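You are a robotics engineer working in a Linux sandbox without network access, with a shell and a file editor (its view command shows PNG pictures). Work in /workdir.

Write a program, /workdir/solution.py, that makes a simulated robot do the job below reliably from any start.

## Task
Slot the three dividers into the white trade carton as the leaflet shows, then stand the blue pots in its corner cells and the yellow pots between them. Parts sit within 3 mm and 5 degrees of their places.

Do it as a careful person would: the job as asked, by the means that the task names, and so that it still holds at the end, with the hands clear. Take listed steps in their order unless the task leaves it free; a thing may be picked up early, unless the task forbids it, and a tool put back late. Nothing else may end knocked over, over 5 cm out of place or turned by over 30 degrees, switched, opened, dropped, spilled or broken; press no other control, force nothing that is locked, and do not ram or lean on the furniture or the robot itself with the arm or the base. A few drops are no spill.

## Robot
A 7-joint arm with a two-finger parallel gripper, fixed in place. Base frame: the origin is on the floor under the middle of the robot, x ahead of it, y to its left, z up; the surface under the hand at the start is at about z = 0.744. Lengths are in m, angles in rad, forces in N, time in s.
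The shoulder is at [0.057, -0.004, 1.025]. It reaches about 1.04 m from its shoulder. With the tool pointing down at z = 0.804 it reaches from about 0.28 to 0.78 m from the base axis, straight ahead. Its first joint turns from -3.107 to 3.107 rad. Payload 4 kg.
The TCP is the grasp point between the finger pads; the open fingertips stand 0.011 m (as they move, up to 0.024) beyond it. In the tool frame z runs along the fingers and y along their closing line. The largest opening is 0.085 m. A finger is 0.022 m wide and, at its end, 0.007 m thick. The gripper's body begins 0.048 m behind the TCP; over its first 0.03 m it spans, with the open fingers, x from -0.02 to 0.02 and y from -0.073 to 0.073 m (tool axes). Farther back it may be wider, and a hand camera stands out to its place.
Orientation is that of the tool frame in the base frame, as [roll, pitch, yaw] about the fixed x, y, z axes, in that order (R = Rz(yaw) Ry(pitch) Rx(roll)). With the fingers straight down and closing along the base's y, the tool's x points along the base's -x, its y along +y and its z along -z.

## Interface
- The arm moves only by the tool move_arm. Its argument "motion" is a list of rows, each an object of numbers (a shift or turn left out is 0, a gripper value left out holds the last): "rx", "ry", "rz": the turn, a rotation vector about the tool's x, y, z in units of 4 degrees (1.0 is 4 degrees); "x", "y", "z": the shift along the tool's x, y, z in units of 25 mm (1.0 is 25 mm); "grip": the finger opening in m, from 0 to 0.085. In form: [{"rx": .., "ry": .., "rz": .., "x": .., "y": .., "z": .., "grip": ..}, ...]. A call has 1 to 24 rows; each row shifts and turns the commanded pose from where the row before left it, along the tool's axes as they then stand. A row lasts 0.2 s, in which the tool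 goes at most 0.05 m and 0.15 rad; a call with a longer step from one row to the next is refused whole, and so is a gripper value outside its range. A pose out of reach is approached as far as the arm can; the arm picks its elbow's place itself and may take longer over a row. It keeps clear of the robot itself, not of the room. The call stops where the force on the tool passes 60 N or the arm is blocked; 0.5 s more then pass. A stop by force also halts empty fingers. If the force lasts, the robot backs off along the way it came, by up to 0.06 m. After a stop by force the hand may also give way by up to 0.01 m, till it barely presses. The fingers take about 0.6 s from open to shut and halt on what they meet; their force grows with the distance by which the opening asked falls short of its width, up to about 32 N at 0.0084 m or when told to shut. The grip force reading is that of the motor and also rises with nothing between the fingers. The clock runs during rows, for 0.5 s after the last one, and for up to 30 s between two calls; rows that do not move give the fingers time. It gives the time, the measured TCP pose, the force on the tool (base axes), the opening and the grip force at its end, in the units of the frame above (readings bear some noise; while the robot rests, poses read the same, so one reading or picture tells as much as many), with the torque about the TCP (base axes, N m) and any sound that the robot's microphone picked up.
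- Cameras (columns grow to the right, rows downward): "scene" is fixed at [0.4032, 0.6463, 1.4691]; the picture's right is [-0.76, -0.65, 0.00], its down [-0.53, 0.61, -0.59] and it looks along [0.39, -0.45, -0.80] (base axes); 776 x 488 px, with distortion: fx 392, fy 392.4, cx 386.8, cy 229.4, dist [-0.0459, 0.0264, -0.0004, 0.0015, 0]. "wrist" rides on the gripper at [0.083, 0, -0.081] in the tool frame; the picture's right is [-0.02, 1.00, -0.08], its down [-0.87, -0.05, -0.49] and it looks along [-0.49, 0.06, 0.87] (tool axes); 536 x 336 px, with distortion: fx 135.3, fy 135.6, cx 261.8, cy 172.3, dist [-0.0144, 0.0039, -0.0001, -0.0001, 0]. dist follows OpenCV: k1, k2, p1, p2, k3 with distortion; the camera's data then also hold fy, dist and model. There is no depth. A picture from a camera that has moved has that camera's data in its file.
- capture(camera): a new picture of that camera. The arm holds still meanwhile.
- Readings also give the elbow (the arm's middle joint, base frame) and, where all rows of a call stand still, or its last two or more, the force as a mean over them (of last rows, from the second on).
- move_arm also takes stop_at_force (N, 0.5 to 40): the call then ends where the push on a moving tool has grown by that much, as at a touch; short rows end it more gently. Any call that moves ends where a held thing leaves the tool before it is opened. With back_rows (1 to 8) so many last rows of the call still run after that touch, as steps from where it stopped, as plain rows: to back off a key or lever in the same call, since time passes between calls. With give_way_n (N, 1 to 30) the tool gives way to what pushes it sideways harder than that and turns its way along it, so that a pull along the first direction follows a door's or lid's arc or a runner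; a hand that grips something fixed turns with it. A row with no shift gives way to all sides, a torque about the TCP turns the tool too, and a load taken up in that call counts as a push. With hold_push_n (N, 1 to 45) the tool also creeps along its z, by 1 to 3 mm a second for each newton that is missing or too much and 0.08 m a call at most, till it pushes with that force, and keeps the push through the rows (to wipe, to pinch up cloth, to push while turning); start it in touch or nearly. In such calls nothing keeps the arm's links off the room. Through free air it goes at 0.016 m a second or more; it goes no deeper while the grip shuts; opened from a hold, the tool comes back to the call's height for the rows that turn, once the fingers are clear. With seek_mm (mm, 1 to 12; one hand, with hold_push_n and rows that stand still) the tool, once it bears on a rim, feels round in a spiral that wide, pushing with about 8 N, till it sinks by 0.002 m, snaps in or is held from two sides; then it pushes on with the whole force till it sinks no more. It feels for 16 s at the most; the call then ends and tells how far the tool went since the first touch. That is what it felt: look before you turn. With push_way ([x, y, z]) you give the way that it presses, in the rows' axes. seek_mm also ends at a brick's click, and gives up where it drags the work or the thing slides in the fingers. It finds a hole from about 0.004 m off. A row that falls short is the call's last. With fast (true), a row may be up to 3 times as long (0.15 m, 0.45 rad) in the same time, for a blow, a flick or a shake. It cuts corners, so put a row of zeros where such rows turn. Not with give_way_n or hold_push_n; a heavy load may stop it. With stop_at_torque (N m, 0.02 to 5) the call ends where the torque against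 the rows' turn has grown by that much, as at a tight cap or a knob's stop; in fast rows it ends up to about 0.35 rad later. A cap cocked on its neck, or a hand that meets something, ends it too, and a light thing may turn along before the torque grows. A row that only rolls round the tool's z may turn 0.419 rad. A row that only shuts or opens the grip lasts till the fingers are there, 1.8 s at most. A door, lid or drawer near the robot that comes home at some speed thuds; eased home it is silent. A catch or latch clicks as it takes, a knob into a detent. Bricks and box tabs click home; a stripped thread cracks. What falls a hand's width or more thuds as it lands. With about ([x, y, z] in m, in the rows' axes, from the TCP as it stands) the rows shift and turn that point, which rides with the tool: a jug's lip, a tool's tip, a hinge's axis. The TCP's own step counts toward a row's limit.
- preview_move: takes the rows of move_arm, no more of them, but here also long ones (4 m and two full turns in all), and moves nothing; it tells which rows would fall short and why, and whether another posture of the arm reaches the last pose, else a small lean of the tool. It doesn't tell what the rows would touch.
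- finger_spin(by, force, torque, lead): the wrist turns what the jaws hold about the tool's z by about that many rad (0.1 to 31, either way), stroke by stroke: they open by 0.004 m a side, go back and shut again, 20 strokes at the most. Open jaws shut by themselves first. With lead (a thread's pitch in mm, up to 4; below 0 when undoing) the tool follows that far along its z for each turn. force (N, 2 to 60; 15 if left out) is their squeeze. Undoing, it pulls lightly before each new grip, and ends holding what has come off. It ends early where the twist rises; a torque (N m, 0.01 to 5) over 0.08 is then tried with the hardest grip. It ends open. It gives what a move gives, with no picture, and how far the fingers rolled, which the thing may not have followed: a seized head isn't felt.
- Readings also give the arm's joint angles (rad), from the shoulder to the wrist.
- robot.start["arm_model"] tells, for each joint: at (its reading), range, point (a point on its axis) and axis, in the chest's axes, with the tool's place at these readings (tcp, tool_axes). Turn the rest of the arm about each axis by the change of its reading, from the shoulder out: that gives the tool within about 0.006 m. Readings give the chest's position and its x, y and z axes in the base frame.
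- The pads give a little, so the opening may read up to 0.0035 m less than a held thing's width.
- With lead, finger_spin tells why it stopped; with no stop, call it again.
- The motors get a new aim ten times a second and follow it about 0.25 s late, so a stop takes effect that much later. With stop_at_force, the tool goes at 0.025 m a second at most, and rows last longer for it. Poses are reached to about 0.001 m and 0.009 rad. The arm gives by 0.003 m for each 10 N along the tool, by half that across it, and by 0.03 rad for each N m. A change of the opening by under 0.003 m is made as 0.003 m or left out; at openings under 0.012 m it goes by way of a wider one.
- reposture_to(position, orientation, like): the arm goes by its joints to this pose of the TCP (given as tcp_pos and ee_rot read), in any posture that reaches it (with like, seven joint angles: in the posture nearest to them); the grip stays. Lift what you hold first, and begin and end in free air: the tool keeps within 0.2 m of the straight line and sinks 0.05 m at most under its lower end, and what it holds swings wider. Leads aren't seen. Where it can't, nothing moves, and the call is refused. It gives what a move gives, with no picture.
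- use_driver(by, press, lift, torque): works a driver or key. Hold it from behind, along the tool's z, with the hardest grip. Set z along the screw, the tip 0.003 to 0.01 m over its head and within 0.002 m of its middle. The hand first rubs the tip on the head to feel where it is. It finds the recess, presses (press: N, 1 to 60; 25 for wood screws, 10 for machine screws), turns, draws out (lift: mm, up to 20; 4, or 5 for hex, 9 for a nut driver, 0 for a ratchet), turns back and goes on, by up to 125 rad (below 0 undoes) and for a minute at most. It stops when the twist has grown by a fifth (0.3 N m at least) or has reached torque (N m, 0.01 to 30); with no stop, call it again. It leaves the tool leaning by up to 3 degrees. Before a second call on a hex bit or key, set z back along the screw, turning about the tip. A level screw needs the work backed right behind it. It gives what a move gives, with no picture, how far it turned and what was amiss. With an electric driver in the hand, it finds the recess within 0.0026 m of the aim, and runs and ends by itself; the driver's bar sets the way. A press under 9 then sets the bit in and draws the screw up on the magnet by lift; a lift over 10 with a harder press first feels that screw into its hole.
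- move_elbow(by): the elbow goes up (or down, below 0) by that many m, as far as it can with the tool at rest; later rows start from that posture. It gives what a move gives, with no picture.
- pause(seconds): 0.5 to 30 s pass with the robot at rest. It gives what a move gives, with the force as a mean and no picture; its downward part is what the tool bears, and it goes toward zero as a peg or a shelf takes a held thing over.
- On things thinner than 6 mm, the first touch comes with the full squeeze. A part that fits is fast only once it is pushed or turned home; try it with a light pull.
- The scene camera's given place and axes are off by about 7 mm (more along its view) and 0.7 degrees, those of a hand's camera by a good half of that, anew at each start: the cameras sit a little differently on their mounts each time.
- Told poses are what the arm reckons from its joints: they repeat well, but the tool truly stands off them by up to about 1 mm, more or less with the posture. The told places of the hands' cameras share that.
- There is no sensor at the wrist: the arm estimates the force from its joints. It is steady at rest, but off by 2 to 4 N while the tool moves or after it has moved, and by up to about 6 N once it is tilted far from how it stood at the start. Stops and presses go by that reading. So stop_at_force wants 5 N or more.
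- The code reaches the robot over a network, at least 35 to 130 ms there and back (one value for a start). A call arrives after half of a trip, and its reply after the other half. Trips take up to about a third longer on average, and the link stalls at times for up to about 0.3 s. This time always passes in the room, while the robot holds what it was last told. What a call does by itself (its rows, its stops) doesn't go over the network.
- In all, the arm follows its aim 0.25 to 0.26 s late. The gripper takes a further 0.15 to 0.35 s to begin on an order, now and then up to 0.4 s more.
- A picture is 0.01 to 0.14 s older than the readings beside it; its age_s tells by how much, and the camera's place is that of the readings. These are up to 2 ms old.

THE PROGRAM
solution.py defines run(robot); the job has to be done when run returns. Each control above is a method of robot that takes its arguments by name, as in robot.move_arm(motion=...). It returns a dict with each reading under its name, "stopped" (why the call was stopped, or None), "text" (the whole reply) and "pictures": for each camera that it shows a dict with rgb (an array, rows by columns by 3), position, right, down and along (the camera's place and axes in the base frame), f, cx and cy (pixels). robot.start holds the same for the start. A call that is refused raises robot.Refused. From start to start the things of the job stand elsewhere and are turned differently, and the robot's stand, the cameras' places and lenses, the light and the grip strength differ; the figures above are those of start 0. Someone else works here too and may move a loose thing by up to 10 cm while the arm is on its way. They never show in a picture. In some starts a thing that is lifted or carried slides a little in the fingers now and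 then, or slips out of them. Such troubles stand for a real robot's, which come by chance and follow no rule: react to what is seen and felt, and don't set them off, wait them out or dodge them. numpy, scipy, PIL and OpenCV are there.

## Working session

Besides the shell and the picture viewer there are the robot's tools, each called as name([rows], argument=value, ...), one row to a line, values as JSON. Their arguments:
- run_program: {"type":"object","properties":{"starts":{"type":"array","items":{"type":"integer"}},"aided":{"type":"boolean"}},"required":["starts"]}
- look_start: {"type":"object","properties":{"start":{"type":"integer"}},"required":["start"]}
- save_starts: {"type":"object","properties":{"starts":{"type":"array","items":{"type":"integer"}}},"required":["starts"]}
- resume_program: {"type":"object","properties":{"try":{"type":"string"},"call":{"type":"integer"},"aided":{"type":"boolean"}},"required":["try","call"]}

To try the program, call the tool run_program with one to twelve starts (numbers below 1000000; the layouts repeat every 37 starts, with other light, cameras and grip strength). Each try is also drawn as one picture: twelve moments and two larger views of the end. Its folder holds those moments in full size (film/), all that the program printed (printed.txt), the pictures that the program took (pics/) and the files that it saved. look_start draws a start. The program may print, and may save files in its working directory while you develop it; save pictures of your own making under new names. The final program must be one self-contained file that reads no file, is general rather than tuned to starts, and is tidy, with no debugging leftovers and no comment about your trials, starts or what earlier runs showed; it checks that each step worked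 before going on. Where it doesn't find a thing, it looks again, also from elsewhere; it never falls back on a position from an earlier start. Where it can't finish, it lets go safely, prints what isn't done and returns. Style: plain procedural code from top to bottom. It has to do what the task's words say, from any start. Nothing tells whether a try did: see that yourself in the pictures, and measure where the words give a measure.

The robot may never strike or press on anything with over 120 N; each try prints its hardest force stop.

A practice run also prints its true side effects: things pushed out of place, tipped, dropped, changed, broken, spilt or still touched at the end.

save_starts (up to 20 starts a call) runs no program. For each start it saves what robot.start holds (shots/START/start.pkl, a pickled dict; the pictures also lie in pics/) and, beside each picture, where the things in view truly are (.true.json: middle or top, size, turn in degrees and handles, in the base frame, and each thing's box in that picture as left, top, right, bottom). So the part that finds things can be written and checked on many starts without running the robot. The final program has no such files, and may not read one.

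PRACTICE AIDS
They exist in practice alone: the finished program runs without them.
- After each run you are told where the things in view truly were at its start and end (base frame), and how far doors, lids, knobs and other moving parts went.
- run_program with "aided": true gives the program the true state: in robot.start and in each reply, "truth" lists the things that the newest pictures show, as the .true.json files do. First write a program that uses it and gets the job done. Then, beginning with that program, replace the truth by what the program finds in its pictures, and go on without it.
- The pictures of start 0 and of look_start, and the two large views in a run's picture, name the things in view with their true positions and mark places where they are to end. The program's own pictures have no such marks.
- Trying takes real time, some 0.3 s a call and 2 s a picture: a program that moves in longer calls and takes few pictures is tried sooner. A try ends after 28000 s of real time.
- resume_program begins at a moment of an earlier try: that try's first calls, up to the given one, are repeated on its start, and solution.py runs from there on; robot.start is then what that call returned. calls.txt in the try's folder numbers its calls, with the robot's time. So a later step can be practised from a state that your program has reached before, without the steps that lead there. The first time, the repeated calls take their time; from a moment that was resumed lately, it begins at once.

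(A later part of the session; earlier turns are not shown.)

```bash
cd /workdir; cat dev/p4_task.py; cat dev/harness.py
```

```text
# ---------------------------------------------------------------- taking and placing

def placing_poses(job, name, in_hand):
    """The tool's poses that bring a held part to its seat, the easiest first. Pots go in with the fingers diagonal."""
    yaws = (0, np.pi) if name in range(3) else np.pi / 4 + np.arange(4) * np.pi / 2
    poses = [job.carton @ seat(job, name) @ standing(0, 0, 0, yaw) @ np.linalg.inv(in_hand) for yaw in yaws]
    now = lean_and_yaw(tool_pose(job.reading))[1]
    return sorted(poses, key=lambda pose: strain(raised(pose, 0.065)) + 0.5 * abs(lean_and_yaw(pose)[1] - now))


def height_over(job, goal):
    return job.reading["tcp_pos"][2] - goal[2, 3]


def grasp(job, name, pose, grip):
    """Lowers the open fingers round a part and shuts them; grip is the tool's pose in the part's frame."""
    move(job, pose @ raised(grip, 0.034))
    if not move(job, pose @ raised(grip, 0.004), step=0.004, stop_at_force=7):
        move(job, pose @ raised(grip, 0.04))
        raise Setback("the fingers do not get round the part")
    move(job, pose @ grip)
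    set_grip(job, 0)
    along, _, height = apply(np.linalg.inv(pose), job.reading["tcp_pos"]) - grip[:3, 3]
    job.held, job.in_hand, job.taken_from = name, np.linalg.inv(frame((along, 0, height)) @ grip), pose
    check_hold(job)


def release(job, opening):
    job.held = None
    set_grip(job, opening)
    move(job, raised(tool_pose(job.reading), 0.04), step=0.008)


def hover(job, name):
    """Brings the held part just over its place; gives the tool's pose at which it will be home."""
    rim = (CARTON[2] - FLOOR) * job.scale
    goal = placing_poses(job, name, job.in_hand)[0]
    # Drawn back a little, the long divider's end shows against the white floor rather than against the brown ribs.
    travel(job, raised(goal, rim + 0.05) @ frame((-0.02 if name == 0 else 0, 0, 0)))
    track_carton(job, look(job), {name: [0.0007, 0.0003, 0.0025, 0.003, 0.003, 0.004]} if name in range(3) else {})
    goal = placing_poses(job, name, job.in_hand)[0]
    move(job, reachable(raised(goal, rim + 0.045)))
    if not move(job, raised(goal, rim + 0.008), step=0.004, stop_at_force=6):
        print("NOTE hover stopped", height_over(job, goal) - rim)  # DEV
        job.in_hand = job.in_hand @ frame(-UP * np.clip(height_over(job, goal) - rim + 0.003, 0, 0.02))
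        raise Setback("the part meets something over the carton")
    track_carton(job, look(job), {})
    return placing_poses(job, name, job.in_hand)[0]


def overview(job):
    """A view from right above the carton."""
    rise(job)
    here = tool_pose(job.reading)
    twist = np.degrees(lean_and_yaw(here)[1] - bearing(here[:3, 3]))
    return look_at(job, job.carton[:3, 3], np.clip(twist, -300, -30), 0.19)


def inspect(job, view, name, spread):
    """The pose of a part in the carton relative to its seat, or None where it does not show there."""
    job.inside[name] = seat(job, name)
    share = track_carton(job, view, {name: spread})[name]
    offset = np.linalg.inv(seat(job, name)) @ job.inside[name]
    print("inspect", name, np.round(offset[:3, 3] * 1000, 2), np.round(np.degrees(offset[1, 0]), 1), round(share, 2))  # DEV
    return offset if share > 0.4 else None


def put_back(job):
    """Sets what is held down where it was taken from."""
    goal = job.taken_from @ np.linalg.inv(job.in_hand)
    travel(job, raised(goal, 0.09))
    move(job, goal, step=0.004, stop_at_force=6)
    release(job, job.reading["grip_width"] + 0.014)


# ---------------------------------------------------------------- dividers

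def divider_grip(job, index, pose):
    """The divider's pose once the fingers hold it, and the tool's pose on it: upright, unless only a slant reaches it."""
    upright = standing(*apply(pose, (0, 0, 0.006)), np.arctan2(pose[1, 0], pose[0, 0]))
    choices = []
    for yaw, pitch in itertools.product((0, np.pi), range(-24, 25, 4)):
        grip = frame(UP * (DIVIDER_HEIGHT * job.scale - PINCH_DEPTHS[index])) @ hand(yaw, np.radians(pitch)) @ frame(-UP * PINCH)
        later = min(strain(raised(goal, 0.065)) for goal in placing_poses(job, index, np.linalg.inv(grip)))
        for roll in range(-10, 11):
            held = upright @ frame(turn=(np.radians(roll), 0, 0)) @ frame(-UP * 0.006)
            twist = lean_and_yaw(held @ grip)[1] - bearing(pose[:3, 3])
            choices.append((10 * (strain(held @ raised(grip, 0.05)) + later) + abs(pitch) / 4 + 2 * abs(roll) - 0.1 * twist, held, grip))
    return min(choices, key=lambda choice: choice[0])[1:]


def find_stock(job):
    """Finds the block and looks at its dividers from both sides; gives the views and the poses."""
    job.block = seek(job, "the divider block", functools.partial(find_block, job), None if job.block is None else job.block[:3, 3])
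    views = []
    across = np.arctan2(job.block[1, 1], job.block[0, 1])
    for yaw in wrap(across, bearing(job.block[:3, 3]) - np.radians(195), np.pi) + np.array([0, np.pi]):
        yaw = bearing(job.block[:3, 3]) + np.clip(wrap(yaw - bearing(job.block[:3, 3]), np.radians(-345)), *np.radians([-315, -15]))
        move_freely(job, reachable(frame(job.block[:3, 3] + UP * 0.14) @ hand(yaw)))
        views.append(look(job))
    poses = stocked(job, views, job.block)
    result = refine(job, views, poses, {"block": [0.003, 0.003, 0.0005, 0, 0, 0.03]})
    if result.shares["block"] < 0.6:
        raise Setback("the divider block does not stay in place")
    poses = stocked(job, views, result.poses["block"])
    return refine(job, views, poses, {index: GROOVE_PLAY for index in range(3) if index in poses}, (4, 3, 2, 2))


def take_divider(job, index):
    stock = find_stock(job)
    print("stock", {k: round(float(v), 2) for k, v in stock.shares.items()})  # DEV
    held, grip = divider_grip(job, index, stock.poses[index])
    travel(job, held @ raised(grip, 0.05), grip=0.024)
    result = refine(job, [look(job)], stock.poses, {"block": [0.003, 0.003, 0, 0, 0, 0.03]})
    shift = result.poses["block"] @ np.linalg.inv(stock.poses["block"])
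    print("pre", result.shares, np.round((shift @ held - held)[:3, 3] * 1000, 2))  # DEV
    if result.shares["block"] < 0.6 or np.linalg.norm((shift @ held - held)[:3, 3]) > 0.004:
        raise Setback("the divider block does not stay in place")
    grasp(job, index, shift @ held, grip)
    move(job, shift @ held @ raised(grip, 0.05), step=0.008)


def thread_in(job, index, goal):
    """Works a divider into the carton and tells how far short of home it ends.

    One corner goes in first and nudges its wall, which leaves all the play for the other corner.
    The long divider also sways a little, so that each end finds the gap between its ribs.
    """
    rim, length = (CARTON[2] - FLOOR) * job.scale, LENGTHS[index] * job.scale

    def posed(end, along, height, far_end_lift, sway=0.0):
        corner = np.array([end * length / 2, 0, 0])
        tilted = frame(corner + (end * along, sway, height), (0, end * far_end_lift / length, 0)) @ frame(-corner)
        return goal @ job.in_hand @ tilted @ np.linalg.inv(job.in_hand)

    end = min((1, -1), key=lambda end: wrist_distance(posed(end, 0, rim, 0.016)))
    inset, sway, rows = (0.002, 0.002, 54) if index == 0 else (0.004, 0.0, 12)
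    move(job, posed(end, -inset, rim + 0.008, 0.016))
    stages = np.vstack([np.linspace((-inset, rim + 0.005, 0.016), (-inset, rim - 0.007, 0.016), rows),
                        np.linspace((-inset, rim - 0.007, 0.016), (0.002, rim - 0.007, 0.015), 6),
                        np.linspace((0.002, rim - 0.007, 0.014), (0.003, rim - 0.008, 0.0), rows)])
    path = [posed(end, *stage, sway * np.sin((k + 1) * np.pi / 3)) for k, stage in enumerate(stages)]
    if follow(job, path, stop_at_force=10):
        move(job, posed(end, 0.0025, -0.003, 0), step=0.002, stop_at_force=6)
    return height_over(job, goal)


def level(job):
    """Squares a divider that has turned or slid in the fingers by standing it on the block, beside its groove."""
    goal = job.taken_from @ frame((0, 0.008, (BLOCK[2] - GROOVE_FLOOR) * job.scale)) @ np.linalg.inv(job.in_hand)
    travel(job, raised(goal, 0.045))
    move(job, raised(goal, -0.008), step=0.002, stop_at_force=14)
    sag = height_over(job, goal) + 0.0003 * job.reading["wrist_force"][2]
    print("NOTE level", sag, job.reading["wrist_force"])  # DEV
    job.in_hand = job.in_hand @ frame(-UP * sag)
    move(job, raised(goal, 0.045), step=0.008)


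def press_home(job, index):
    """Presses on a divider's middle with the shut fingertips; tells whether they feel it at the right height."""
    touch = frame(UP * (DIVIDER_HEIGHT * job.scale + fingertip(0))) @ hand(0)
    goal = placing_poses(job, index, np.linalg.inv(touch))[0]
    travel(job, raised(goal, 0.04))
    set_grip(job, 0)
    for force in (6, 12, 20):
        move(job, raised(goal, -0.005), step=0.003, stop_at_force=force)
        proud = height_over(job, goal)
        print("proud", proud)  # DEV
        move(job, raised(goal, proud + 0.01))
        if proud < 0.002:
            break
    return -0.0035 < proud < 0.0025


def straighten(job, index):
    """Pinches one half of a short divider, which turns it square to the long one."""
    grip = frame((CELL / 2 * job.scale, 0, DIVIDER_HEIGHT * job.scale + fingertip(0) - 0.008)) @ hand(0)
    goal = placing_poses(job, index, np.linalg.inv(grip))[0]
    travel(job, raised(goal, 0.025), grip=0.024)
    move(job, raised(goal, 0.02))
    if move(job, goal, step=0.003, stop_at_force=6):
        set_grip(job, 0)
    release(job, 0.016)


def slot_divider(job, index):
    if index not in job.inside:
        if job.held is None:
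            take_divider(job, index)
        short_by = thread_in(job, index, hover(job, index))
        print("left over", short_by)  # DEV
        # The fingertips meet the long divider before a short one is home, so that one is let go early.
        if short_by > (0.025 if index == 0 else 0.032):
            level(job)
            raise Setback("the divider does not go in")
        track_carton(job, look(job), {})
        job.inside[index] = seat(job, index)
        release(job, 0.016)
    home = press_home(job, index)
    offset = inspect(job, overview(job), index, [0.0005, 0.0005, 0.001, 0.01, 0.003, 0.05])
    if not home:
        if offset is None:
            del job.inside[index]
        raise Setback("the divider is not home")
    if index > 0 and (offset is None or abs(offset[1, 0]) > np.radians(2.5)):
        straighten(job, index)
        raise Setback("the divider stands askew")


# ---------------------------------------------------------------- pots

def pot_grip(job, cell, pose, yaws, others):
    """The pot's pose, turned so that the fingers come down clear of its neighbours, and the tool's pose on it."""
    choices = []
    for pitch in (0, -8, 8, -16, 16):
        grip = frame(UP * (POT_HEIGHT * job.scale - 0.008)) @ hand(0, np.radians(pitch)) @ frame(-UP * PINCH)
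        later = min(strain(raised(goal, 0.08)) for goal in placing_poses(job, cell, np.linalg.inv(grip)))
        for held in (standing(*pose[:3, 3], yaw) for yaw in yaws):
            gaps = [np.linalg.norm(np.maximum(abs(apply(np.linalg.inv(held), other[:3, 3])[:2]) - [0.013, 0.042], 0)) for other in others]
            crowding = 1000 * max(0.0, 0.008 + POT_RADIUS - min(gaps, default=1.0))
            twist = lean_and_yaw(held @ grip)[1] - bearing(pose[:3, 3])
            choices.append((10 * (strain(held @ raised(grip, 0.05)) + later) + crowding + abs(pitch) / 4 + abs(twist + 2) / 2, held, grip))
    return min(choices, key=lambda choice: choice[0])[1:]


def take_pot(job, cell):
    colour = POT_COLOURS[cell]

    def find(views, around, radius):
        job.pots = find_pots(job, views, around, radius)
        return min((pose for kind, pose in job.pots if kind == colour), key=lambda pose: np.linalg.norm(pose[:2, 3] - around[:2]), default=None)

    pose = seek(job, f"a {colour} pot", find, next((pose[:3, 3] for kind, pose in job.pots if kind == colour), None))
    job.pots = [pot for pot in job.pots if pot[1] is not pose]
    held, grip = pot_grip(job, cell, pose, np.radians(np.arange(0, 360, 10)), [other for _, other in job.pots])
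    travel(job, held @ raised(grip, 0.045), grip=2 * POT_RADIUS * job.scale + 0.016)
    result = refine(job, [look(job)], {cell: held}, {cell: [0.003, 0.003, 0.0005, 0, 0, 0]})
    print("pre", result.shares, np.round((result.poses[cell] - held)[:3, 3] * 1000, 2))  # DEV
    if result.shares[cell] < 0.45 or np.linalg.norm((result.poses[cell] - held)[:3, 3]) > 0.004:
        raise Setback("the pot does not stay in place")
    grasp(job, cell, result.poses[cell], grip)
    move(job, raised(tool_pose(job.reading), 0.05), step=0.008)


def set_pot_down(job, cell, goal):
    move(job, raised(goal, height_over(job, goal)))
    if move(job, raised(goal, 0.006), step=0.004, stop_at_force=6):
        move(job, raised(goal, 0.005))
        move(job, raised(goal, -0.002), step=0.002, stop_at_force=6)
    print("left over", height_over(job, goal))  # DEV
    if height_over(job, goal) > 0.025:
        raise Setback("the pot does not go into its cell")
    job.inside[cell] = seat(job, cell)
    release(job, 2 * POT_RADIUS * job.scale + 0.008)


def centre_pot(job, cell):
    """Takes hold of a pot in its cell again and sets it down in the middle."""
    diagonals = np.arctan2(job.carton[1, 0], job.carton[0, 0]) + np.pi / 4 + np.arange(4) * np.pi / 2
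    held, grip = pot_grip(job, cell, job.carton @ job.inside[cell], diagonals, [])
    travel(job, held @ raised(grip, 0.045), grip=2 * POT_RADIUS * job.scale + 0.008)
    grasp(job, cell, held, grip)
    move(job, held @ raised(grip, 0.008), step=0.004)
    set_pot_down(job, cell, placing_poses(job, cell, job.in_hand)[0])


def check_pots(job, cells):
    view = overview(job)
    for cell in cells:
        offset = inspect(job, view, cell, [0.003, 0.003, 0.0005, 0, 0, 0])
        if pot_colour(job, [view], job.carton @ seat(job, cell)) != POT_COLOURS[cell] and offset is None:
            del job.inside[cell]
        if offset is None:
            raise Setback("a pot is not in its cell")
        if np.linalg.norm(offset[:2, 3]) > 0.002:
            centre_pot(job, cell)
            raise Setback("a pot is off the middle of its cell")


def fill_cells(job, cells):
    for cell in cells:
        if cell not in job.inside:
            if job.held is None:
                take_pot(job, cell)
            set_pot_down(job, cell, hover(job, cell))
    check_pots(job, cells)


# ---------------------------------------------------------------- the job

def attempt(job, step, *arguments):
    """Does a step, and again after each setback; gives None once it has worked, or else the last trouble."""
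    trouble = None
    for _ in range(6):
        try:
            return step(job, *arguments)
        except (Setback, job.robot.Refused) as setback:
            print("SETBACK", arguments, setback)  # DEV
            trouble = str(setback)
    return trouble


def take_posture(job):
    """Starts from a posture in which the last joint has most of a full turn to one side."""
    job.reading = job.robot.reposture_to(position=[0.52, 0.12, 1.05], orientation=[np.pi, 0, np.pi],
                                         like=[-0.25, 0.55, -0.9, 1.35, 0.4, 1.4, 2.5])


def run(robot):
    mount = np.linalg.inv(tool_pose(robot.start)) @ make_view(robot.start["pictures"]["wrist"], WIDE_OPEN)["camera"]
    job = SimpleNamespace(robot=robot, reading=robot.start, told_mount=mount, mount=mount, scale=1.0, table=NOMINAL_TABLE,
                          gauged=False, carton=None, block=None, pots=[], inside={}, held=None, in_hand=None, taken_from=None)
    run.job = job  # DEV
    steps = [("finding the carton", gauge, ())]
    steps += [(f"the {name} divider", slot_divider, (index,)) for index, name in enumerate(("long", "first short", "second short"))]
    steps += [(f"a {colour} pot", fill_cells, ([cell],)) for cell, colour in POT_COLOURS.items()]
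    steps += [("the last check of the pots", fill_cells, (list(POT_COLOURS),))]
    attempt(job, take_posture)
    for done, (_, step, arguments) in enumerate(steps):
        trouble = attempt(job, step, *arguments)
        if trouble:
            print(f"Not done: {', '.join(title for title, _, _ in steps[done:])} ({trouble}).")
            break
    if job.held is not None:
        attempt(job, put_back)
    attempt(job, rise)


# ---- DEV harness
import pickle, traceback, time
LOG = []; MOVES = []
_run = run
class Proxy:
    def __init__(s, r): s.r = r; s.start = r.start; s.Refused = r.Refused; s.n = 0
    def __getattr__(s, k):
        def call(**kw):
            x = getattr(s.r, k)(**kw); s.n += 1
            fr = [f.name for f in traceback.extract_stack()[:-1] if f.name in globals() and f.name not in ('run', 'persist', 'look', 'follow')]
            if k == 'capture':
                j = run.job
                LOG.append(dict(tag='/'.join(fr), n=s.n, pic=x['pictures'][kw['camera']], truth=x.get('truth'), r={a: b for a, b in j.reading.items() if a != 'pictures'},
                                job=pickle.loads(pickle.dumps({a: b for a, b in vars(j).items() if a not in ('robot', 'reading')}))))
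                print('[%d] pic %d %s t=%.0f' % (s.n, len(LOG) - 1, LOG[-1]['tag'], j.reading['t']))
            elif x.get('stopped') or 'out of reach' in x['text'] or 'thud' in x['text']:
                print('[%d] STOP' % s.n, '/'.join(fr), (x.get('stopped') or [l for l in x['text'].split('\n') if 'out of reach' in l or 'thud' in l][0])[:110], x['wrist_force'], x['wrist_torque'], x['grip_width'], x['joint angles'])
            if k != 'capture':
                MOVES.append(dict(n=s.n, tag='/'.join(fr), **{a: b for a, b in x.items() if a != 'pictures'}))
            return x
        return call
def run(robot):
    t = time.process_time()
    try: (globals().get('experiment') or _run)(Proxy(robot))
    except Exception: print('CRASH', traceback.format_exc())
    finally:
        Proxy(robot).capture(camera='wrist')
        pickle.dump(MOVES, open('moves.pkl', 'wb')); pickle.dump(LOG, open('log.pkl', 'wb'))
        print('END t', run.job.reading['t'], 'cpu', time.process_time() - t, 'pics', len(LOG))
        print(' ' * 2600)
```

```bash
cd /workdir; ls runs/010_start2 runs/011_start9; cat dev/ev.py dev/lib.py dev/t13.py dev/t12.py; ls start0 start0/pics shots | head -60
```

```text
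runs/010_start2:
calls.txt
film
film.png
log.pkl
moves.pkl
pics
printed.txt
solution.py

runs/011_start9:
calls.txt
film
film.png
log.pkl
moves.pkl
pics
printed.txt
solution.py
from lib import *
def score(T):
    c=[t for t in T if 'carton' in t['name']]
    if not c: return 'no carton'
    c=c[0];s=c['size'][0]/.156;o=[]
    for t in T:
        if not('pot' in t['name'].split()[-1] or 'divider' in t['name'].split()[-1]): continue
        p=apply(np.linalg.inv(standing(*c['centre'],np.radians(c['yaw']))),t['centre'])*1000
        if abs(p[0])>78 or abs(p[1])>52: continue
        n=t['name'][0]
        g={'l':(0,0),'s':(25.5,0),'y':(0,25.5),'b':(51,25.5)}[n]*np.sign(p[:2])*s
        o.append('%s%.1f'%(n,np.linalg.norm(p[:2]-g))+('/%dd'%wrap(t['yaw']-c['yaw'],-45,90) if n=='s' else '')+('/T%d'%t['tilt'] if t['tilt']>1 else '')+('/z%d'%((t['foot_top_z'][0]-c['foot_top_z'][0])*1000-4) if t['foot_top_z'][0]-c['foot_top_z'][0]>0.0055 else ''))
    return '%d: '%len(o)+' '.join(o)
if __name__=='__main__':
  for d in sorted(glob.glob('runs/%s_*'%sys.argv[1])):
    d=d[5:];L=load(d)
    P=open('runs/%s/printed.txt'%d).read().split('\n')
    print(d,score(L[-1]['truth']) if L[-1]['truth'] else '',[l.split()[2] for l in P if l.startswith('END')])
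    for l in P:
        if l.startswith(('SETBACK','CRASH','Not done','NOTE')) or 'Error' in l or 'out of reach' in l or 'thud' in l: print('     ',l[:130])
from util import *
import full
from full import *
def load(d): return pickle.load(open('/workdir/runs/%s/log.pkl'%d,'rb'))
def jobof(e): return SimpleNamespace(reading=e['r'],**pickle.loads(pickle.dumps(e['job'])))
def viewof(e):
    v=make_view(e['pic'],e['r']['grip_width']);v['tool']=v['camera']@np.linalg.inv(e['job']['told_mount']);return v
def crop(e,P,r=0.12,W=440,label=''):
    v=viewof(e);c=apply(np.linalg.inv(v['tool']@e['job']['mount']),P);p=project(v,c);k=W/2/(r*v['focal'][0]/c[2])
    im=cv2.warpAffine(e['pic']['rgb'][...,::-1],np.array([[k,0,W/2-k*p[0]],[0,k,W/2-k*p[1]]]),(W,W),flags=cv2.INTER_CUBIC)
    cv2.putText(im,label,(5,15),0,0.5,(0,0,255),1);return im
from lib import *
M=pickle.load(open('runs/%s/moves.pkl'%sys.argv[1],'rb'))
for m in M:
    if int(sys.argv[2])<=m['n']<=int(sys.argv[3]):
        c=thing(m,'carton')[0];t=min([t for t in m['truth'] if t['name'].endswith('divider')],key=lambda t:np.linalg.norm(np.subtract(t['centre'],m['tcp_pos'])))
        C=np.linalg.inv(standing(*c['centre'],np.radians(c['yaw'])))
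        print(m['n'],m['tag'][-14:],c['centre'],c['yaw'],'div',apply(C,t['centre'])*1000,t['yaw'],t['tilt'],'tcp',apply(C,m['tcp_pos'])*1000,m['wrist_force'],m['finger_force'])
from lib import *
for d in sorted(glob.glob('runs/%s_*'%sys.argv[1])):
    L=load(d[5:]);o=[]
    for a,e in zip(L,L[1:]):
        if e['tag']==a['tag']=='slot_divider/hover' and e['n']-a['n']<=4:
            job=jobof(e);v=viewof(e)
            t=min([t for t in e['truth'] if t['name'].endswith('divider')],key=lambda t:np.linalg.norm(t['centre']-v['tool'][:3,3]))
            g=lambda h:apply(np.linalg.inv(v['tool']@h),t['centre'])*1000-[0,0,25*job.scale]
            o.append('%d x%+.1f>%+.1f z%+.1f>%+.1f T%d'%(job.held,g(a['job']['in_hand'])[0],g(job.in_hand)[0],g(a['job']['in_hand'])[2],g(job.in_hand)[2],t['tilt']))
    print(d[9:],' | '.join(o[:5]))
shots:
0
1
10
11
12
13
14
15
16
17
18
19
2
20
21
22
23
24
25
26
27
28
29
3
30
31
32
33
34
35
36
4
5
6
7
8
9

start0:
pics

start0/pics:
000_scene.json
000_scene.png
000_wrist.json
000_wrist.png
```

```bash
cd /workdir; cat runs/011_start9/printed.txt | cut -c1-220 | head -150
```

```text
[4] pic 0 attempt/gauge/seek/survey t=17
[6] pic 1 attempt/gauge/seek/survey t=19
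[8] pic 2 attempt/gauge/seek/survey t=22
  carton? [ 0.612 -0.11 ] {'carton': np.float64(0.9219846389468598), 'gripper': np.float64(0.8489795918367347)} 0.9564254783358355
  carton? [0.642 0.178] {'carton': np.float64(0.4453424453638511), 'gripper': np.float64(0.8285714285714286)} 0.9573999126004267
  carton? [ 0.428 -0.312] {'carton': np.float64(0.29711865998095444), 'gripper': np.float64(0.8530612244897959)} 1.0191417792083282
  carton? [ 0.61 -0.08] {'carton': np.float64(0.4932989881321464), 'gripper': np.float64(0.8530612244897959)} 0.943790186260858
  carton? [0.7  0.34] {'carton': np.float64(0.3774072078567747), 'gripper': np.float64(0.8653061224489796)} 1.0578246118056869
[10] pic 3 attempt/gauge/seek/look_at t=28
[12] pic 4 attempt/gauge/seek/look_at t=32
  carton? [ 0.607 -0.103] {'carton': np.float64(0.9302608913273044), 'gripper': np.float64(0.8303030303030303)} 0.9696372986592017
  carton? [ 0.605 -0.073] {'carton': np.float64(0.3786503872075492), 'gripper': np.float64(0.8363636363636363)} 0.9971233753711434
  carton? [ 0.609 -0.133] {'carton': np.float64(0.408650503335155), 'gripper': np.float64(0.8303030303030303)} 0.9828438168472924
  carton? [ 0.567 -0.243] {'carton': np.float64(0.3418020846476238), 'gripper': np.float64(0.8242424242424242)} 1.0086405228369448
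  carton? [0.447 0.053] {'carton': np.float64(0.27204377348739855), 'gripper': np.float64(0.8303030303030303)} 0.9971789296807488
[14] pic 5 attempt/gauge/look_at t=34
[16] pic 6 attempt/gauge/look_at t=37
[18] pic 7 attempt/gauge/look_at t=39
[20] pic 8 attempt/gauge/look_at t=42
[22] pic 9 attempt/gauge/look_at t=45
[24] pic 10 attempt/gauge/look_at t=46
gauge {'carton': np.float64(0.8855373543531152), 'gripper': np.float64(0.8206185567010309)} 0.9596171521134468 [ 0.6085272  -0.10200804  0.74923654]
[27] pic 11 attempt/slot_divider/take_divider/find_stock/seek/survey t=50
[29] pic 12 attempt/slot_divider/take_divider/find_stock/seek/survey t=52
[31] pic 13 attempt/slot_divider/take_divider/find_stock/seek/survey t=54
  block? [0.652 0.168] 0.8 0.67
  block? [0.694 0.368] 0.7 0.51
  block? [0.716 0.344] 0.71 0.53
  block? [0.622 0.166] 0.92 0.38
  block? [ 0.62  -0.108] 0.32 0.63
  block? [ 0.834 -0.286] 0.42 0.35
  block? [ 0.788 -0.384] 0.3 0.27
  block? [ 0.766 -0.362] 0.49 0.31
[33] pic 14 attempt/slot_divider/take_divider/find_stock/seek/look_at t=61
[35] pic 15 attempt/slot_divider/take_divider/find_stock/seek/look_at t=65
  block? [0.655 0.169] 0.77 0.96
  block? [0.661 0.139] 0.77 0.63
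  block? [0.651 0.199] 0.82 0.55
  block? [0.715 0.329] 0.72 0.25
  block? [0.665 0.109] 0.89 0.47
  block? [0.743 0.311] 0.72 0.19
  block? [0.621 0.163] 0.93 0.43
  block? [0.699 0.175] 0.85 0.47
[37] pic 16 attempt/slot_divider/take_divider/find_stock t=68
[39] pic 17 attempt/slot_divider/take_divider/find_stock t=73
rough 2.338071512928471 8.693125556497012
rough 8.608392312864943 2.371755421780385
stock {0: 0.61, 1: 0.64, 2: 0.62}
[43] pic 18 attempt/slot_divider/take_divider t=79
pre {'block': np.float64(0.874223673224486)} [0.   0.06 0.  ]
[52] pic 19 attempt/slot_divider/hover t=93
track {'carton': 0.88, 0: 0.78} [ 0.11 -0.33]
in hand [-0.53  0.   44.25] [-0.75  0.08 44.63]
[55] pic 20 attempt/slot_divider/hover t=96
track {'carton': 0.97} [0.26 0.04]
[62] STOP attempt/slot_divider/thread_in/move stopped in row 9: the force on the tool changed by as much as was asked; the commanded pose now lies on the ro [-0.2, 0.8, 0.0] [-0.12, 0.19, 0.05] 0.0028 [-0.508, 0.894, -0.
left over 0.03249606539683936
NOTE level 0.0009641558363096491 [-1.3, -0.8, 8.9]
SETBACK (0,) the divider does not go in
[72] pic 21 attempt/slot_divider/hover t=146
track {'carton': 0.91, 0: 0.82} [0.06 2.36]
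in hand [-0.75  0.08 45.59] [-0.34  0.13 45.19]
[75] pic 22 attempt/slot_divider/hover t=149
track {'carton': 0.94} [ 0.09 -0.11]
[82] STOP attempt/slot_divider/thread_in/move stopped in row 10: the force on the tool changed by as much as was asked; the commanded pose now lies on the r [-0.4, -0.6, 1.5] [0.07, -0.04, 0.13] 0.0028 [-0.504, 0.89, -0.
left over 0.03193292764586919
NOTE level 0.0002410180853395262 [-1.1, -2.2, 9.7]
SETBACK (0,) the divider does not go in
[92] pic 23 attempt/slot_divider/hover t=196
track {'carton': 0.89, 0: 0.75} [0.57 2.92]
in hand [-0.34  0.13 45.43] [-0.49  0.1  44.77]
[95] pic 24 attempt/slot_divider/hover t=200
track {'carton': 0.96} [ 0.   -0.16]
[102] STOP attempt/slot_divider/thread_in/move stopped in row 12: the force on the tool changed by as much as was asked; the commanded pose now lies on the r [-0.6, 0.8, -0.3] [-0.28, -0.1, 0.06] 0.0028 [-0.497, 0.895, -
left over 0.02955539467741153
NOTE level -0.0015465148831181135 [-1.3, -1.3, 9.0]
SETBACK (0,) the divider does not go in
[112] pic 25 attempt/slot_divider/hover t=248
track {'carton': 0.89, 0: 0.78} [-0.29  3.1 ]
in hand [-0.49  0.1  43.22] [-0.92 -0.07 44.25]
[115] pic 26 attempt/slot_divider/hover t=251
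track {'carton': 0.95} [-0.1   0.06]
[122] STOP attempt/slot_divider/thread_in/move stopped in row 7: the force on the tool changed by as much as was asked; the commanded pose now lies on the ro [0.2, -0.2, 0.1] [0.03, 0.01, 0.22] 0.0028 [-0.492, 0.887, -0.
left over 0.03637862929430247
NOTE level 0.0021867197337728105 [-1.5, -1.2, 11.7]
SETBACK (0,) the divider does not go in
[132] pic 27 attempt/slot_divider/hover t=298
track {'carton': 0.89, 0: 0.78} [0.42 1.09]
in hand [-0.92 -0.06 46.43] [-1.410e+00  4.000e-02  4.501e+01]
[135] pic 28 attempt/slot_divider/hover t=301
track {'carton': 0.83} [0.17 0.1 ]
left over -0.0013843810556527503
[144] pic 29 attempt/slot_divider t=334
track {'carton': 0.7} [1.61 2.41]
[149] STOP attempt/slot_divider/press_home/move stopped in row 16: the force on the tool changed by as much as was asked; the commanded pose now lies on the r [-0.4, 0.3, -0.3] [-0.11, 0.01, 0.17] 0.0 [-0.482, 0.895, -0.
proud 4.413183130869136e-05
[153] pic 30 attempt/slot_divider/overview/look_at t=346
track {'carton': 0.88, 0: 0.87} [-0.14  0.14]
inspect 0 [-0.02 -0.19  0.08] -0.2 0.87
[156] pic 31 attempt/slot_divider/take_divider/find_stock/seek/look_at t=350
[158] pic 32 attempt/slot_divider/take_divider/find_stock/seek/look_at t=354
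  block? [0.657 0.171] 0.77 0.95
  block? [0.661 0.139] 0.85 0.67
  block? [0.727 0.329] 0.71 0.27
  block? [0.651 0.201] 0.82 0.55
  block? [0.625 0.167] 0.75 0.46
  block? [0.711 0.177] 0.93 0.45
  block? [0.665 0.109] 0.89 0.48
  block? [0.687 0.321] 0.94 0.28
[160] pic 33 attempt/slot_divider/take_divider/find_stock t=356
[162] pic 34 attempt/slot_divider/take_divider/find_stock t=362
rough 2.2896600743066067 24.660411009739015
rough 24.66789485838999 2.307062696833099
stock {1: 0.66, 2: 0.64}
[166] pic 35 attempt/slot_divider/take_divider t=367
pre {'block': np.float64(0.9525655077795135)} [0.11 0.04 0.  ]
[173] STOP attempt/slot_divider/hover/travel/move_freely/move stopped in row 5: the held thing left the tool; the commanded pose is now the measured one [0.4, 0.9, -0.6] [-0.18, 0.08, -0.02] 0.0 [-0.157, 0.812, -0.607, 1
SETBACK (1,) the part is not in the fingers
[175] pic 36 attempt/slot_divider/take_divider/find_stock/seek/look_at t=381
[177] pic 37 attempt/slot_divider/take_divider/find_stock/seek/look_at t=384
  block? [0.655 0.171] 0.84 0.92
  block? [0.661 0.137] 0.81 0.61
  block? [0.727 0.329] 0.72 0.3
  block? [0.651 0.201] 0.88 0.53
  block? [0.707 0.171] 0.92 0.44
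  block? [0.621 0.167] 0.89 0.41
  block? [0.685 0.319] 0.94 0.29
  block? [0.665 0.103] 0.89 0.43
[179] pic 38 attempt/slot_divider/take_divider/find_stock t=387
[181] pic 39 attempt/slot_divider/take_divider/find_stock t=392
rough 4.189159617704504 26.2259342101206
rough 26.3477779045237 4.19799091906696
stock {1: 0.4, 2: 0.82}
[185] pic 40 attempt/slot_divider/take_divider t=398
pre {'block': np.float64(0.9533592949295536)} [ 0.25 -0.13  0.  ]
[194] pic 41 attempt/slot_divider/hover t=410
track {'carton': 0.83, 1: 0.12} [0.05 0.12]
in hand [-0.3   0.   49.23] [-3.30e-01 -1.00e-02  4.93e+01]
[197] pic 42 attempt/slot_divider/hover t=414
track {'carton': 0.87} [-0.63  0.05]
[201] STOP attempt/slot_divider/thread_in/move stopped in row 11: the force on the tool changed by as much as was asked; the commanded pose now lies on the r [0.6, -0.4, 0.3] [-0.04, 0.16, -0.04] 0.0028 [-0.41, 0.841, -0
left over 0.02602936586618987
[202] pic 43 attempt/slot_divider t=425
track {'carton': 0.89} [-3.   -0.71]
proud -0.005055868168691302
[211] pic 44 attempt/slot_divider/overview/look_at t=438
[214] pic 45 attempt/slot_divider/inspect/track_carton/seek/look_at t=443
[216] pic 46 attempt/slot_divider/inspect/track_carton/seek/look_at t=447
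  carton? [ 0.59  -0.093] {'carton': np.float64(0.9079442730920649)} 0.9596171521134468
  carton? [ 0.564 -0.235] {'carton': np.float64(0.362095839267619)} 0.9596171521134468
```

```bash
cd /workdir; cat runs/011_start9/printed.txt | grep -v '?' | cut -c1-200 | sed -n '112,175p'; python dev/t13.py 011_start9 168 212 2>&1 | cut -c1-230; grep -n "def thread_in\|def insert\|def work" -A22 runs/010_start2/solution.py | head -60
```

```text
SETBACK (1,) the carton does not stay in place
proud -0.005188480839863674
[237] pic 50 attempt/slot_divider/overview/look_at t=482
track {'carton': 0.8, 1: 0.34} [-18.9    4.79]
inspect 1 [-0.39 -0.04  0.11] 3.8 0.34
SETBACK (1,) the divider is not home
[240] pic 51 attempt/slot_divider/take_divider/find_stock/seek/look_at t=488
[242] pic 52 attempt/slot_divider/take_divider/find_stock/seek/look_at t=491
[244] pic 53 attempt/slot_divider/take_divider/find_stock t=494
[246] pic 54 attempt/slot_divider/take_divider/find_stock t=499
rough 2.364515311165252 25.62876296785876
rough 25.281005618481487 2.4157987284412847
stock {1: 0.47, 2: 0.61}
[250] pic 55 attempt/slot_divider/take_divider t=505
pre {'block': np.float64(0.949751788478903)} [0.32 0.11 0.  ]
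SETBACK (1,) the part is not in the fingers
[257] pic 56 attempt/slot_divider/take_divider/find_stock/seek/look_at t=515
[259] pic 57 attempt/slot_divider/take_divider/find_stock/seek/look_at t=518
[261] pic 58 attempt/slot_divider/take_divider/find_stock t=521
[263] pic 59 attempt/slot_divider/take_divider/find_stock t=526
rough 2.243942419137922 24.644300150623785
rough 24.76913797979124 2.2720736071312717
stock {1: 0.44, 2: 0.78}
[267] pic 60 attempt/slot_divider/take_divider t=531
pre {'block': np.float64(0.9588105347941137)} [0.21 0.12 0.  ]
SETBACK (1,) the part is not in the fingers
Not done: the first short divider, the second short divider, a yellow pot, a yellow pot, a blue pot, a blue pot, a blue pot, a blue pot, the last check of the pots (the part is not in the fingers).
[1] pic 61  t=538
END t 538.0 cpu 16.842390357000003 pics 62
                                                                                                                                                                                                        
168 der/grasp/move [0.611, -0.09, 0.776] -89.0 div [-258.19   48.51    5.  ] 97.0 0 tcp [-257.89   48.81   33.7 ] [0.6, -0.1, 1.9] 0.0
169 der/grasp/move [0.611, -0.09, 0.776] -89.0 div [-258.19   48.51    5.  ] 97.0 0 tcp [-259.1    48.33   30.2 ] [0.2, -0.7, 0.7] 0.1
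170 grasp/set_grip [0.611, -0.09, 0.776] -89.0 div [-258.19   48.51    5.  ] 97.0 0 tcp [-258.09   48.71   30.2 ] [-1.2, 0.7, 0.5] 14.9
171 e_divider/move [0.611, -0.09, 0.776] -89.0 div [-260.19   48.55   55.  ] 97.0 0 tcp [-259.59   48.54   80.5 ] [-0.5, 0.4, -0.9] 14.9
172 ve_freely/move [0.611, -0.09, 0.776] -89.0 div [-260.21   47.55  138.  ] 97.0 0 tcp [-260.1    48.25  163.  ] [0.2, 0.1, -3.3] 14.7
173 ve_freely/move [0.611, -0.09, 0.776] -89.0 div [-205.34   39.59   16.  ] 80.0 0 tcp [-160.09   30.9   163.2 ] [0.4, 0.9, -0.6] 16.7
174 ve_freely/move [0.611, -0.09, 0.776] -89.0 div [-206.34   39.61   16.  ] 80.0 1 tcp [-278.94   86.08  183.3 ] [-0.5, -0.7, -0.2] 0.1
176 ve_freely/move [0.611, -0.09, 0.776] -89.0 div [-205.34   39.59   16.  ] 80.0 1 tcp [-223.63   46.31  167.1 ] [-0.6, 0.7, -0.6] 0.1
178 ve_freely/move [0.611, -0.09, 0.776] -89.0 div [-206.34   39.61   16.  ] 80.0 1 tcp [-258.3    48.02  112.6 ] [0.4, 0.7, -0.1] 0.0
180 ve_freely/move [0.611, -0.09, 0.776] -89.0 div [-205.34   39.59   16.  ] 80.0 0 tcp [-258.2    48.21  112.2 ] [0.5, 0.7, -0.2] 0.1
182 ve_freely/move [0.611, -0.09, 0.776] -89.0 div [-205.34   39.59   16.  ] 80.0 0 tcp [-259.2    47.93  163.5 ] [0.3, 0.2, -0.5] 0.0
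183 ve_freely/move [0.611, -0.09, 0.776] -89.0 div [-205.34   39.59   16.  ] 80.0 0 tcp [-259.3    48.13  163.5 ] [-1.3, -0.4, -0.1] 0.2
184 ve_freely/move [0.611, -0.09, 0.776] -89.0 div [-205.34   39.59   16.  ] 80.0 0 tcp [-258.09   48.91   79.8 ] [-0.5, -0.3, 0.7] 0.0
186 der/grasp/move [0.611, -0.09, 0.776] -89.0 div [-254.84   11.45    5.  ] 97.0 0 tcp [-259.19   48.73   64.6 ] [-0.2, -1.5, 2.0] 0.1
187 der/grasp/move [0.611, -0.09, 0.776] -89.0 div [-254.84   11.45    5.  ] 97.0 0 tcp [-259.29   48.43   33.4 ] [-0.3, -0.3, 1.1] 0.1
188 der/grasp/move [0.611, -0.09, 0.776] -89.0 div [-254.84   11.45    5.  ] 97.0 0 tcp [-260.09   48.45   30.5 ] [-0.4, 0.6, 0.8] 0.0
189 grasp/set_grip [0.611, -0.09, 0.776] -89.0 div [-254.84   11.45    5.  ] 97.0 0 tcp [-259.59   48.54   30.3 ] [0.5, -0.5, 0.9] 15.0
190 e_divider/move [0.611, -0.09, 0.776] -89.0 div [-203.11   52.55   66.  ] 96.0 1 tcp [-259.09   48.53   80.6 ] [-0.7, 0.7, -1.2] 15.6
191 ve_freely/move [0.611, -0.09, 0.776] -89.0 div [-204.11   52.57  148.  ] 96.0 1 tcp [-259.7    47.84  162.5 ] [0.2, -0.4, -1.1] 14.4
192 ve_freely/move [0.611, -0.09, 0.776] -89.0 div [ 25.07 -53.45 149.  ] 1.0 1 tcp [ 25.54   2.25 163.7 ] [-1.0, 1.2, -0.6] 15.3
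193 ve_freely/move [0.611, -0.09, 0.776] -89.0 div [ 24.04 -55.43 112.  ] 0.0 0 tcp [ 24.42   0.97 126.1 ] [-0.7, -0.4, -0.4] 15.3
195 der/hover/move [0.611, -0.09, 0.776] -89.0 div [ 25.02 -56.45 107.  ] 1.0 1 tcp [ 25.    -0.04 121.8 ] [0.7, 0.4, -0.8] 14.9
196 der/hover/move [0.611, -0.09, 0.776] -89.0 div [ 25.05 -54.45  69.  ] 1.0 1 tcp [25.14  2.26 83.5 ] [-0.4, 0.1, 0.3] 14.8
198 thread_in/move [0.611, -0.09, 0.776] -89.0 div [ 23.97 -59.43  68.  ] 0.0 10 tcp [24.4  -5.93 91.8 ] [-0.9, 0.2, -2.2] 14.8
199 ider/thread_in [0.611, -0.09, 0.776] -89.0 div [ 23.93 -61.43  53.  ] 1.0 5 tcp [24.4  -6.03 72.3 ] [0.0, -1.5, 0.9] 14.7
200 ider/thread_in [0.611, -0.09, 0.776] -89.0 div [ 23.98 -58.43  54.  ] 1.0 1 tcp [24.76 -2.43 68.4 ] [-0.5, 0.4, -0.5] 15.6
201 thread_in/move [0.608, -0.091, 0.776] -89.0 div [ 23.12 -50.41  54.  ] 0.0 20 tcp [23.03  1.4  52.4 ] [0.6, -0.4, 0.3] 15.4
203 lease/set_grip [0.607, -0.091, 0.776] -89.0 div [ 23.49 -29.41  38.  ] 1.0 55 tcp [24.43  1.77 52.5 ] [-0.2, -0.4, -0.2] 0.0
204 r/release/move [0.607, -0.091, 0.776] -89.0 div [ 23.49 -29.41  38.  ] 1.0 55 tcp [24.04  1.88 93.  ] [-1.0, 0.3, -1.9] 0.1
205 ve_freely/move [0.607, -0.091, 0.776] -89.0 div [ 23.49 -29.41  38.  ] 1.0 55 tcp [24.41  0.37 88.7 ] [0.1, -0.5, 1.1] 0.1
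206 _home/set_grip [0.607, -0.091, 0.776] -89.0 div [ 23.49 -29.41  38.  ] 1.0 55 tcp [24.71  0.47 89.  ] [0.2, 0.0, 0.7] 16.1
207 ress_home/move [0.588, -0.092, 0.776] -97.0 div [ 24.87 -30.19  38.  ] -6.0 55 tcp [21.69 22.71 44.3 ] [-0.3, -0.8, 1.1] 10.5
208 ress_home/move [0.588, -0.092, 0.776] -97.0 div [ 23.87 -30.32  38.  ] -7.0 55 tcp [19.73 22.27 53.7 ] [0.9, -0.5, -1.2] 16.4
209 ve_freely/move [0.588, -0.092, 0.776] -97.0 div [ 23.87 -30.32  38.  ] -7.0 55 tcp [ 19.4   22.53 163.8 ] [-0.4, 0.1, -1.0] 16.0
210 ve_freely/move [0.588, -0.092, 0.776] -97.0 div [ 23.87 -30.32  38.  ] -7.0 55 tcp [ 11.77 -18.71 136.9 ] [-0.3, 0.1, -0.4] 0.0
212 ve_freely/move [0.588, -0.092, 0.776] -97.0 div [ 23.87 -30.32  38.  ] -7.0 55 tcp [ 11.37 -18.75 163.5 ] [-0.2, -0.1, -1.8] 0.1
```

View /workdir/runs/011_start9/film.png

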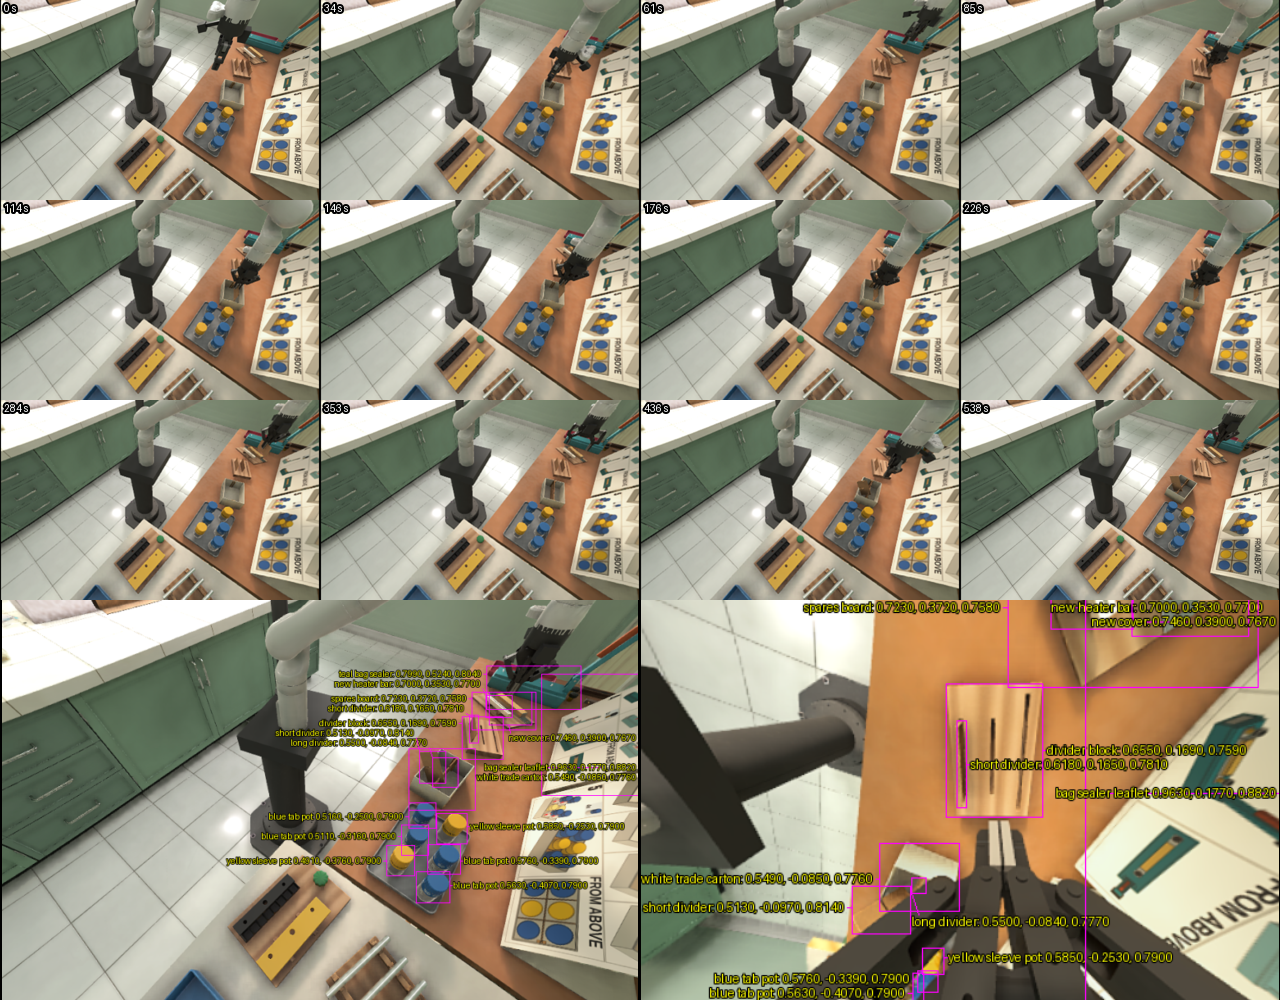

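```bash
cd /workdir; grep -n "^def " runs/010_start2/solution.py | sed -n '55,90p' | tr '\n' ' '; echo; grep -n "def slot_divider" -A42 runs/010_start2/solution.py
```

```text
661:def track_carton(job, view, spreads): 682:def placing_poses(job, name, in_hand): 690:def height_over(job, goal): 694:def grasp(job, name, pose, grip): 707:def release(job, opening): 713:def hover(job, name): 730:def inspect(job, name, twist, spread): 740:def present_twist(job): 747:def divider_grip(job, index, pose): 761:def find_stock(job): 778:def take_divider(job, index): 792:def jiggle_in(job, goal): 801:def press_home(job, index): 816:def straighten(job, index): 827:def slot_divider(job, index): 851:def pot_grip(job, cell, pose, yaws, others): 865:def take_pot(job, cell): 884:def set_pot_down(job, cell, goal): 896:def centre_pot(job, cell): 906:def stand_pot(job, cell): 921:def persist(job, step, *arguments): 932:def run(robot): 967:def run(robot): 
827:def slot_divider(job, index):
828-    if index not in job.inside:
829-        if job.held is None:
830-            take_divider(job, index)
831-        goal = hover(job, index)
832-        jiggle_in(job, goal)
833-        move(job, raised(goal, -0.003), step=0.002, stop_at_force=6)
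834-        print("left over", height_over(job, goal))  # DEV
835-        if height_over(job, goal) > 0.032:
836-            raise Setback("the divider does not go in")
837-        track_carton(job, look(job), {})
838-        job.inside[index] = seat(job, index)
839-        release(job, 0.016)
840-        press_home(job, index)
841-    offset = inspect(job, index, present_twist(job), [0.0005, 0.0005, 0.001, 0.01, 0.003, 0.05])
842-    if offset is None:
843-        raise Setback("the divider is not in its place")
844-    if abs(offset[1, 0]) > np.radians(2):
845-        straighten(job, index)
846-        raise Setback("the divider is askew")
847-
848-
849-# ---------------------------------------------------------------- pots
850-
851-def pot_grip(job, cell, pose, yaws, others):
852-    """The pot's pose, turned so that the fingers come down clear of its neighbours, and the tool's pose on it."""
853-    choices = []
854-    for pitch in (0, -8, 8, -16, 16):
855-        grip = frame(UP * (POT_HEIGHT * job.scale - 0.008)) @ hand(0, np.radians(pitch)) @ frame(-UP * PINCH)
856-        later = min(strain(raised(goal, 0.08)) for goal in placing_poses(job, cell, np.linalg.inv(grip)))
857-        for held in (standing(*pose[:3, 3], yaw) for yaw in yaws):
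858-            gaps = [np.linalg.norm(np.maximum(abs(apply(np.linalg.inv(held), other[:3, 3])[:2]) - [0.013, 0.042], 0)) for other in others]
859-            crowding = 1000 * max(0.0, 0.008 + POT_RADIUS - min(gaps, default=1.0))
860-            twist = lean_and_yaw(held @ grip)[1] - bearing(pose[:3, 3])
861-            choices.append((10 * (strain(held @ raised(grip, 0.05)) + later) + crowding + abs(pitch) / 4 + abs(twist + 2) / 2, held, grip))
862-    return min(choices, key=lambda choice: choice[0])[1:]
863-
864-
865-def take_pot(job, cell):
866-    colour = "yellow" if cell[0] == 0 else "blue"
867-
868-    def find(views, around, radius):
869-        job.pots = find_pots(job, views, around, radius)
```

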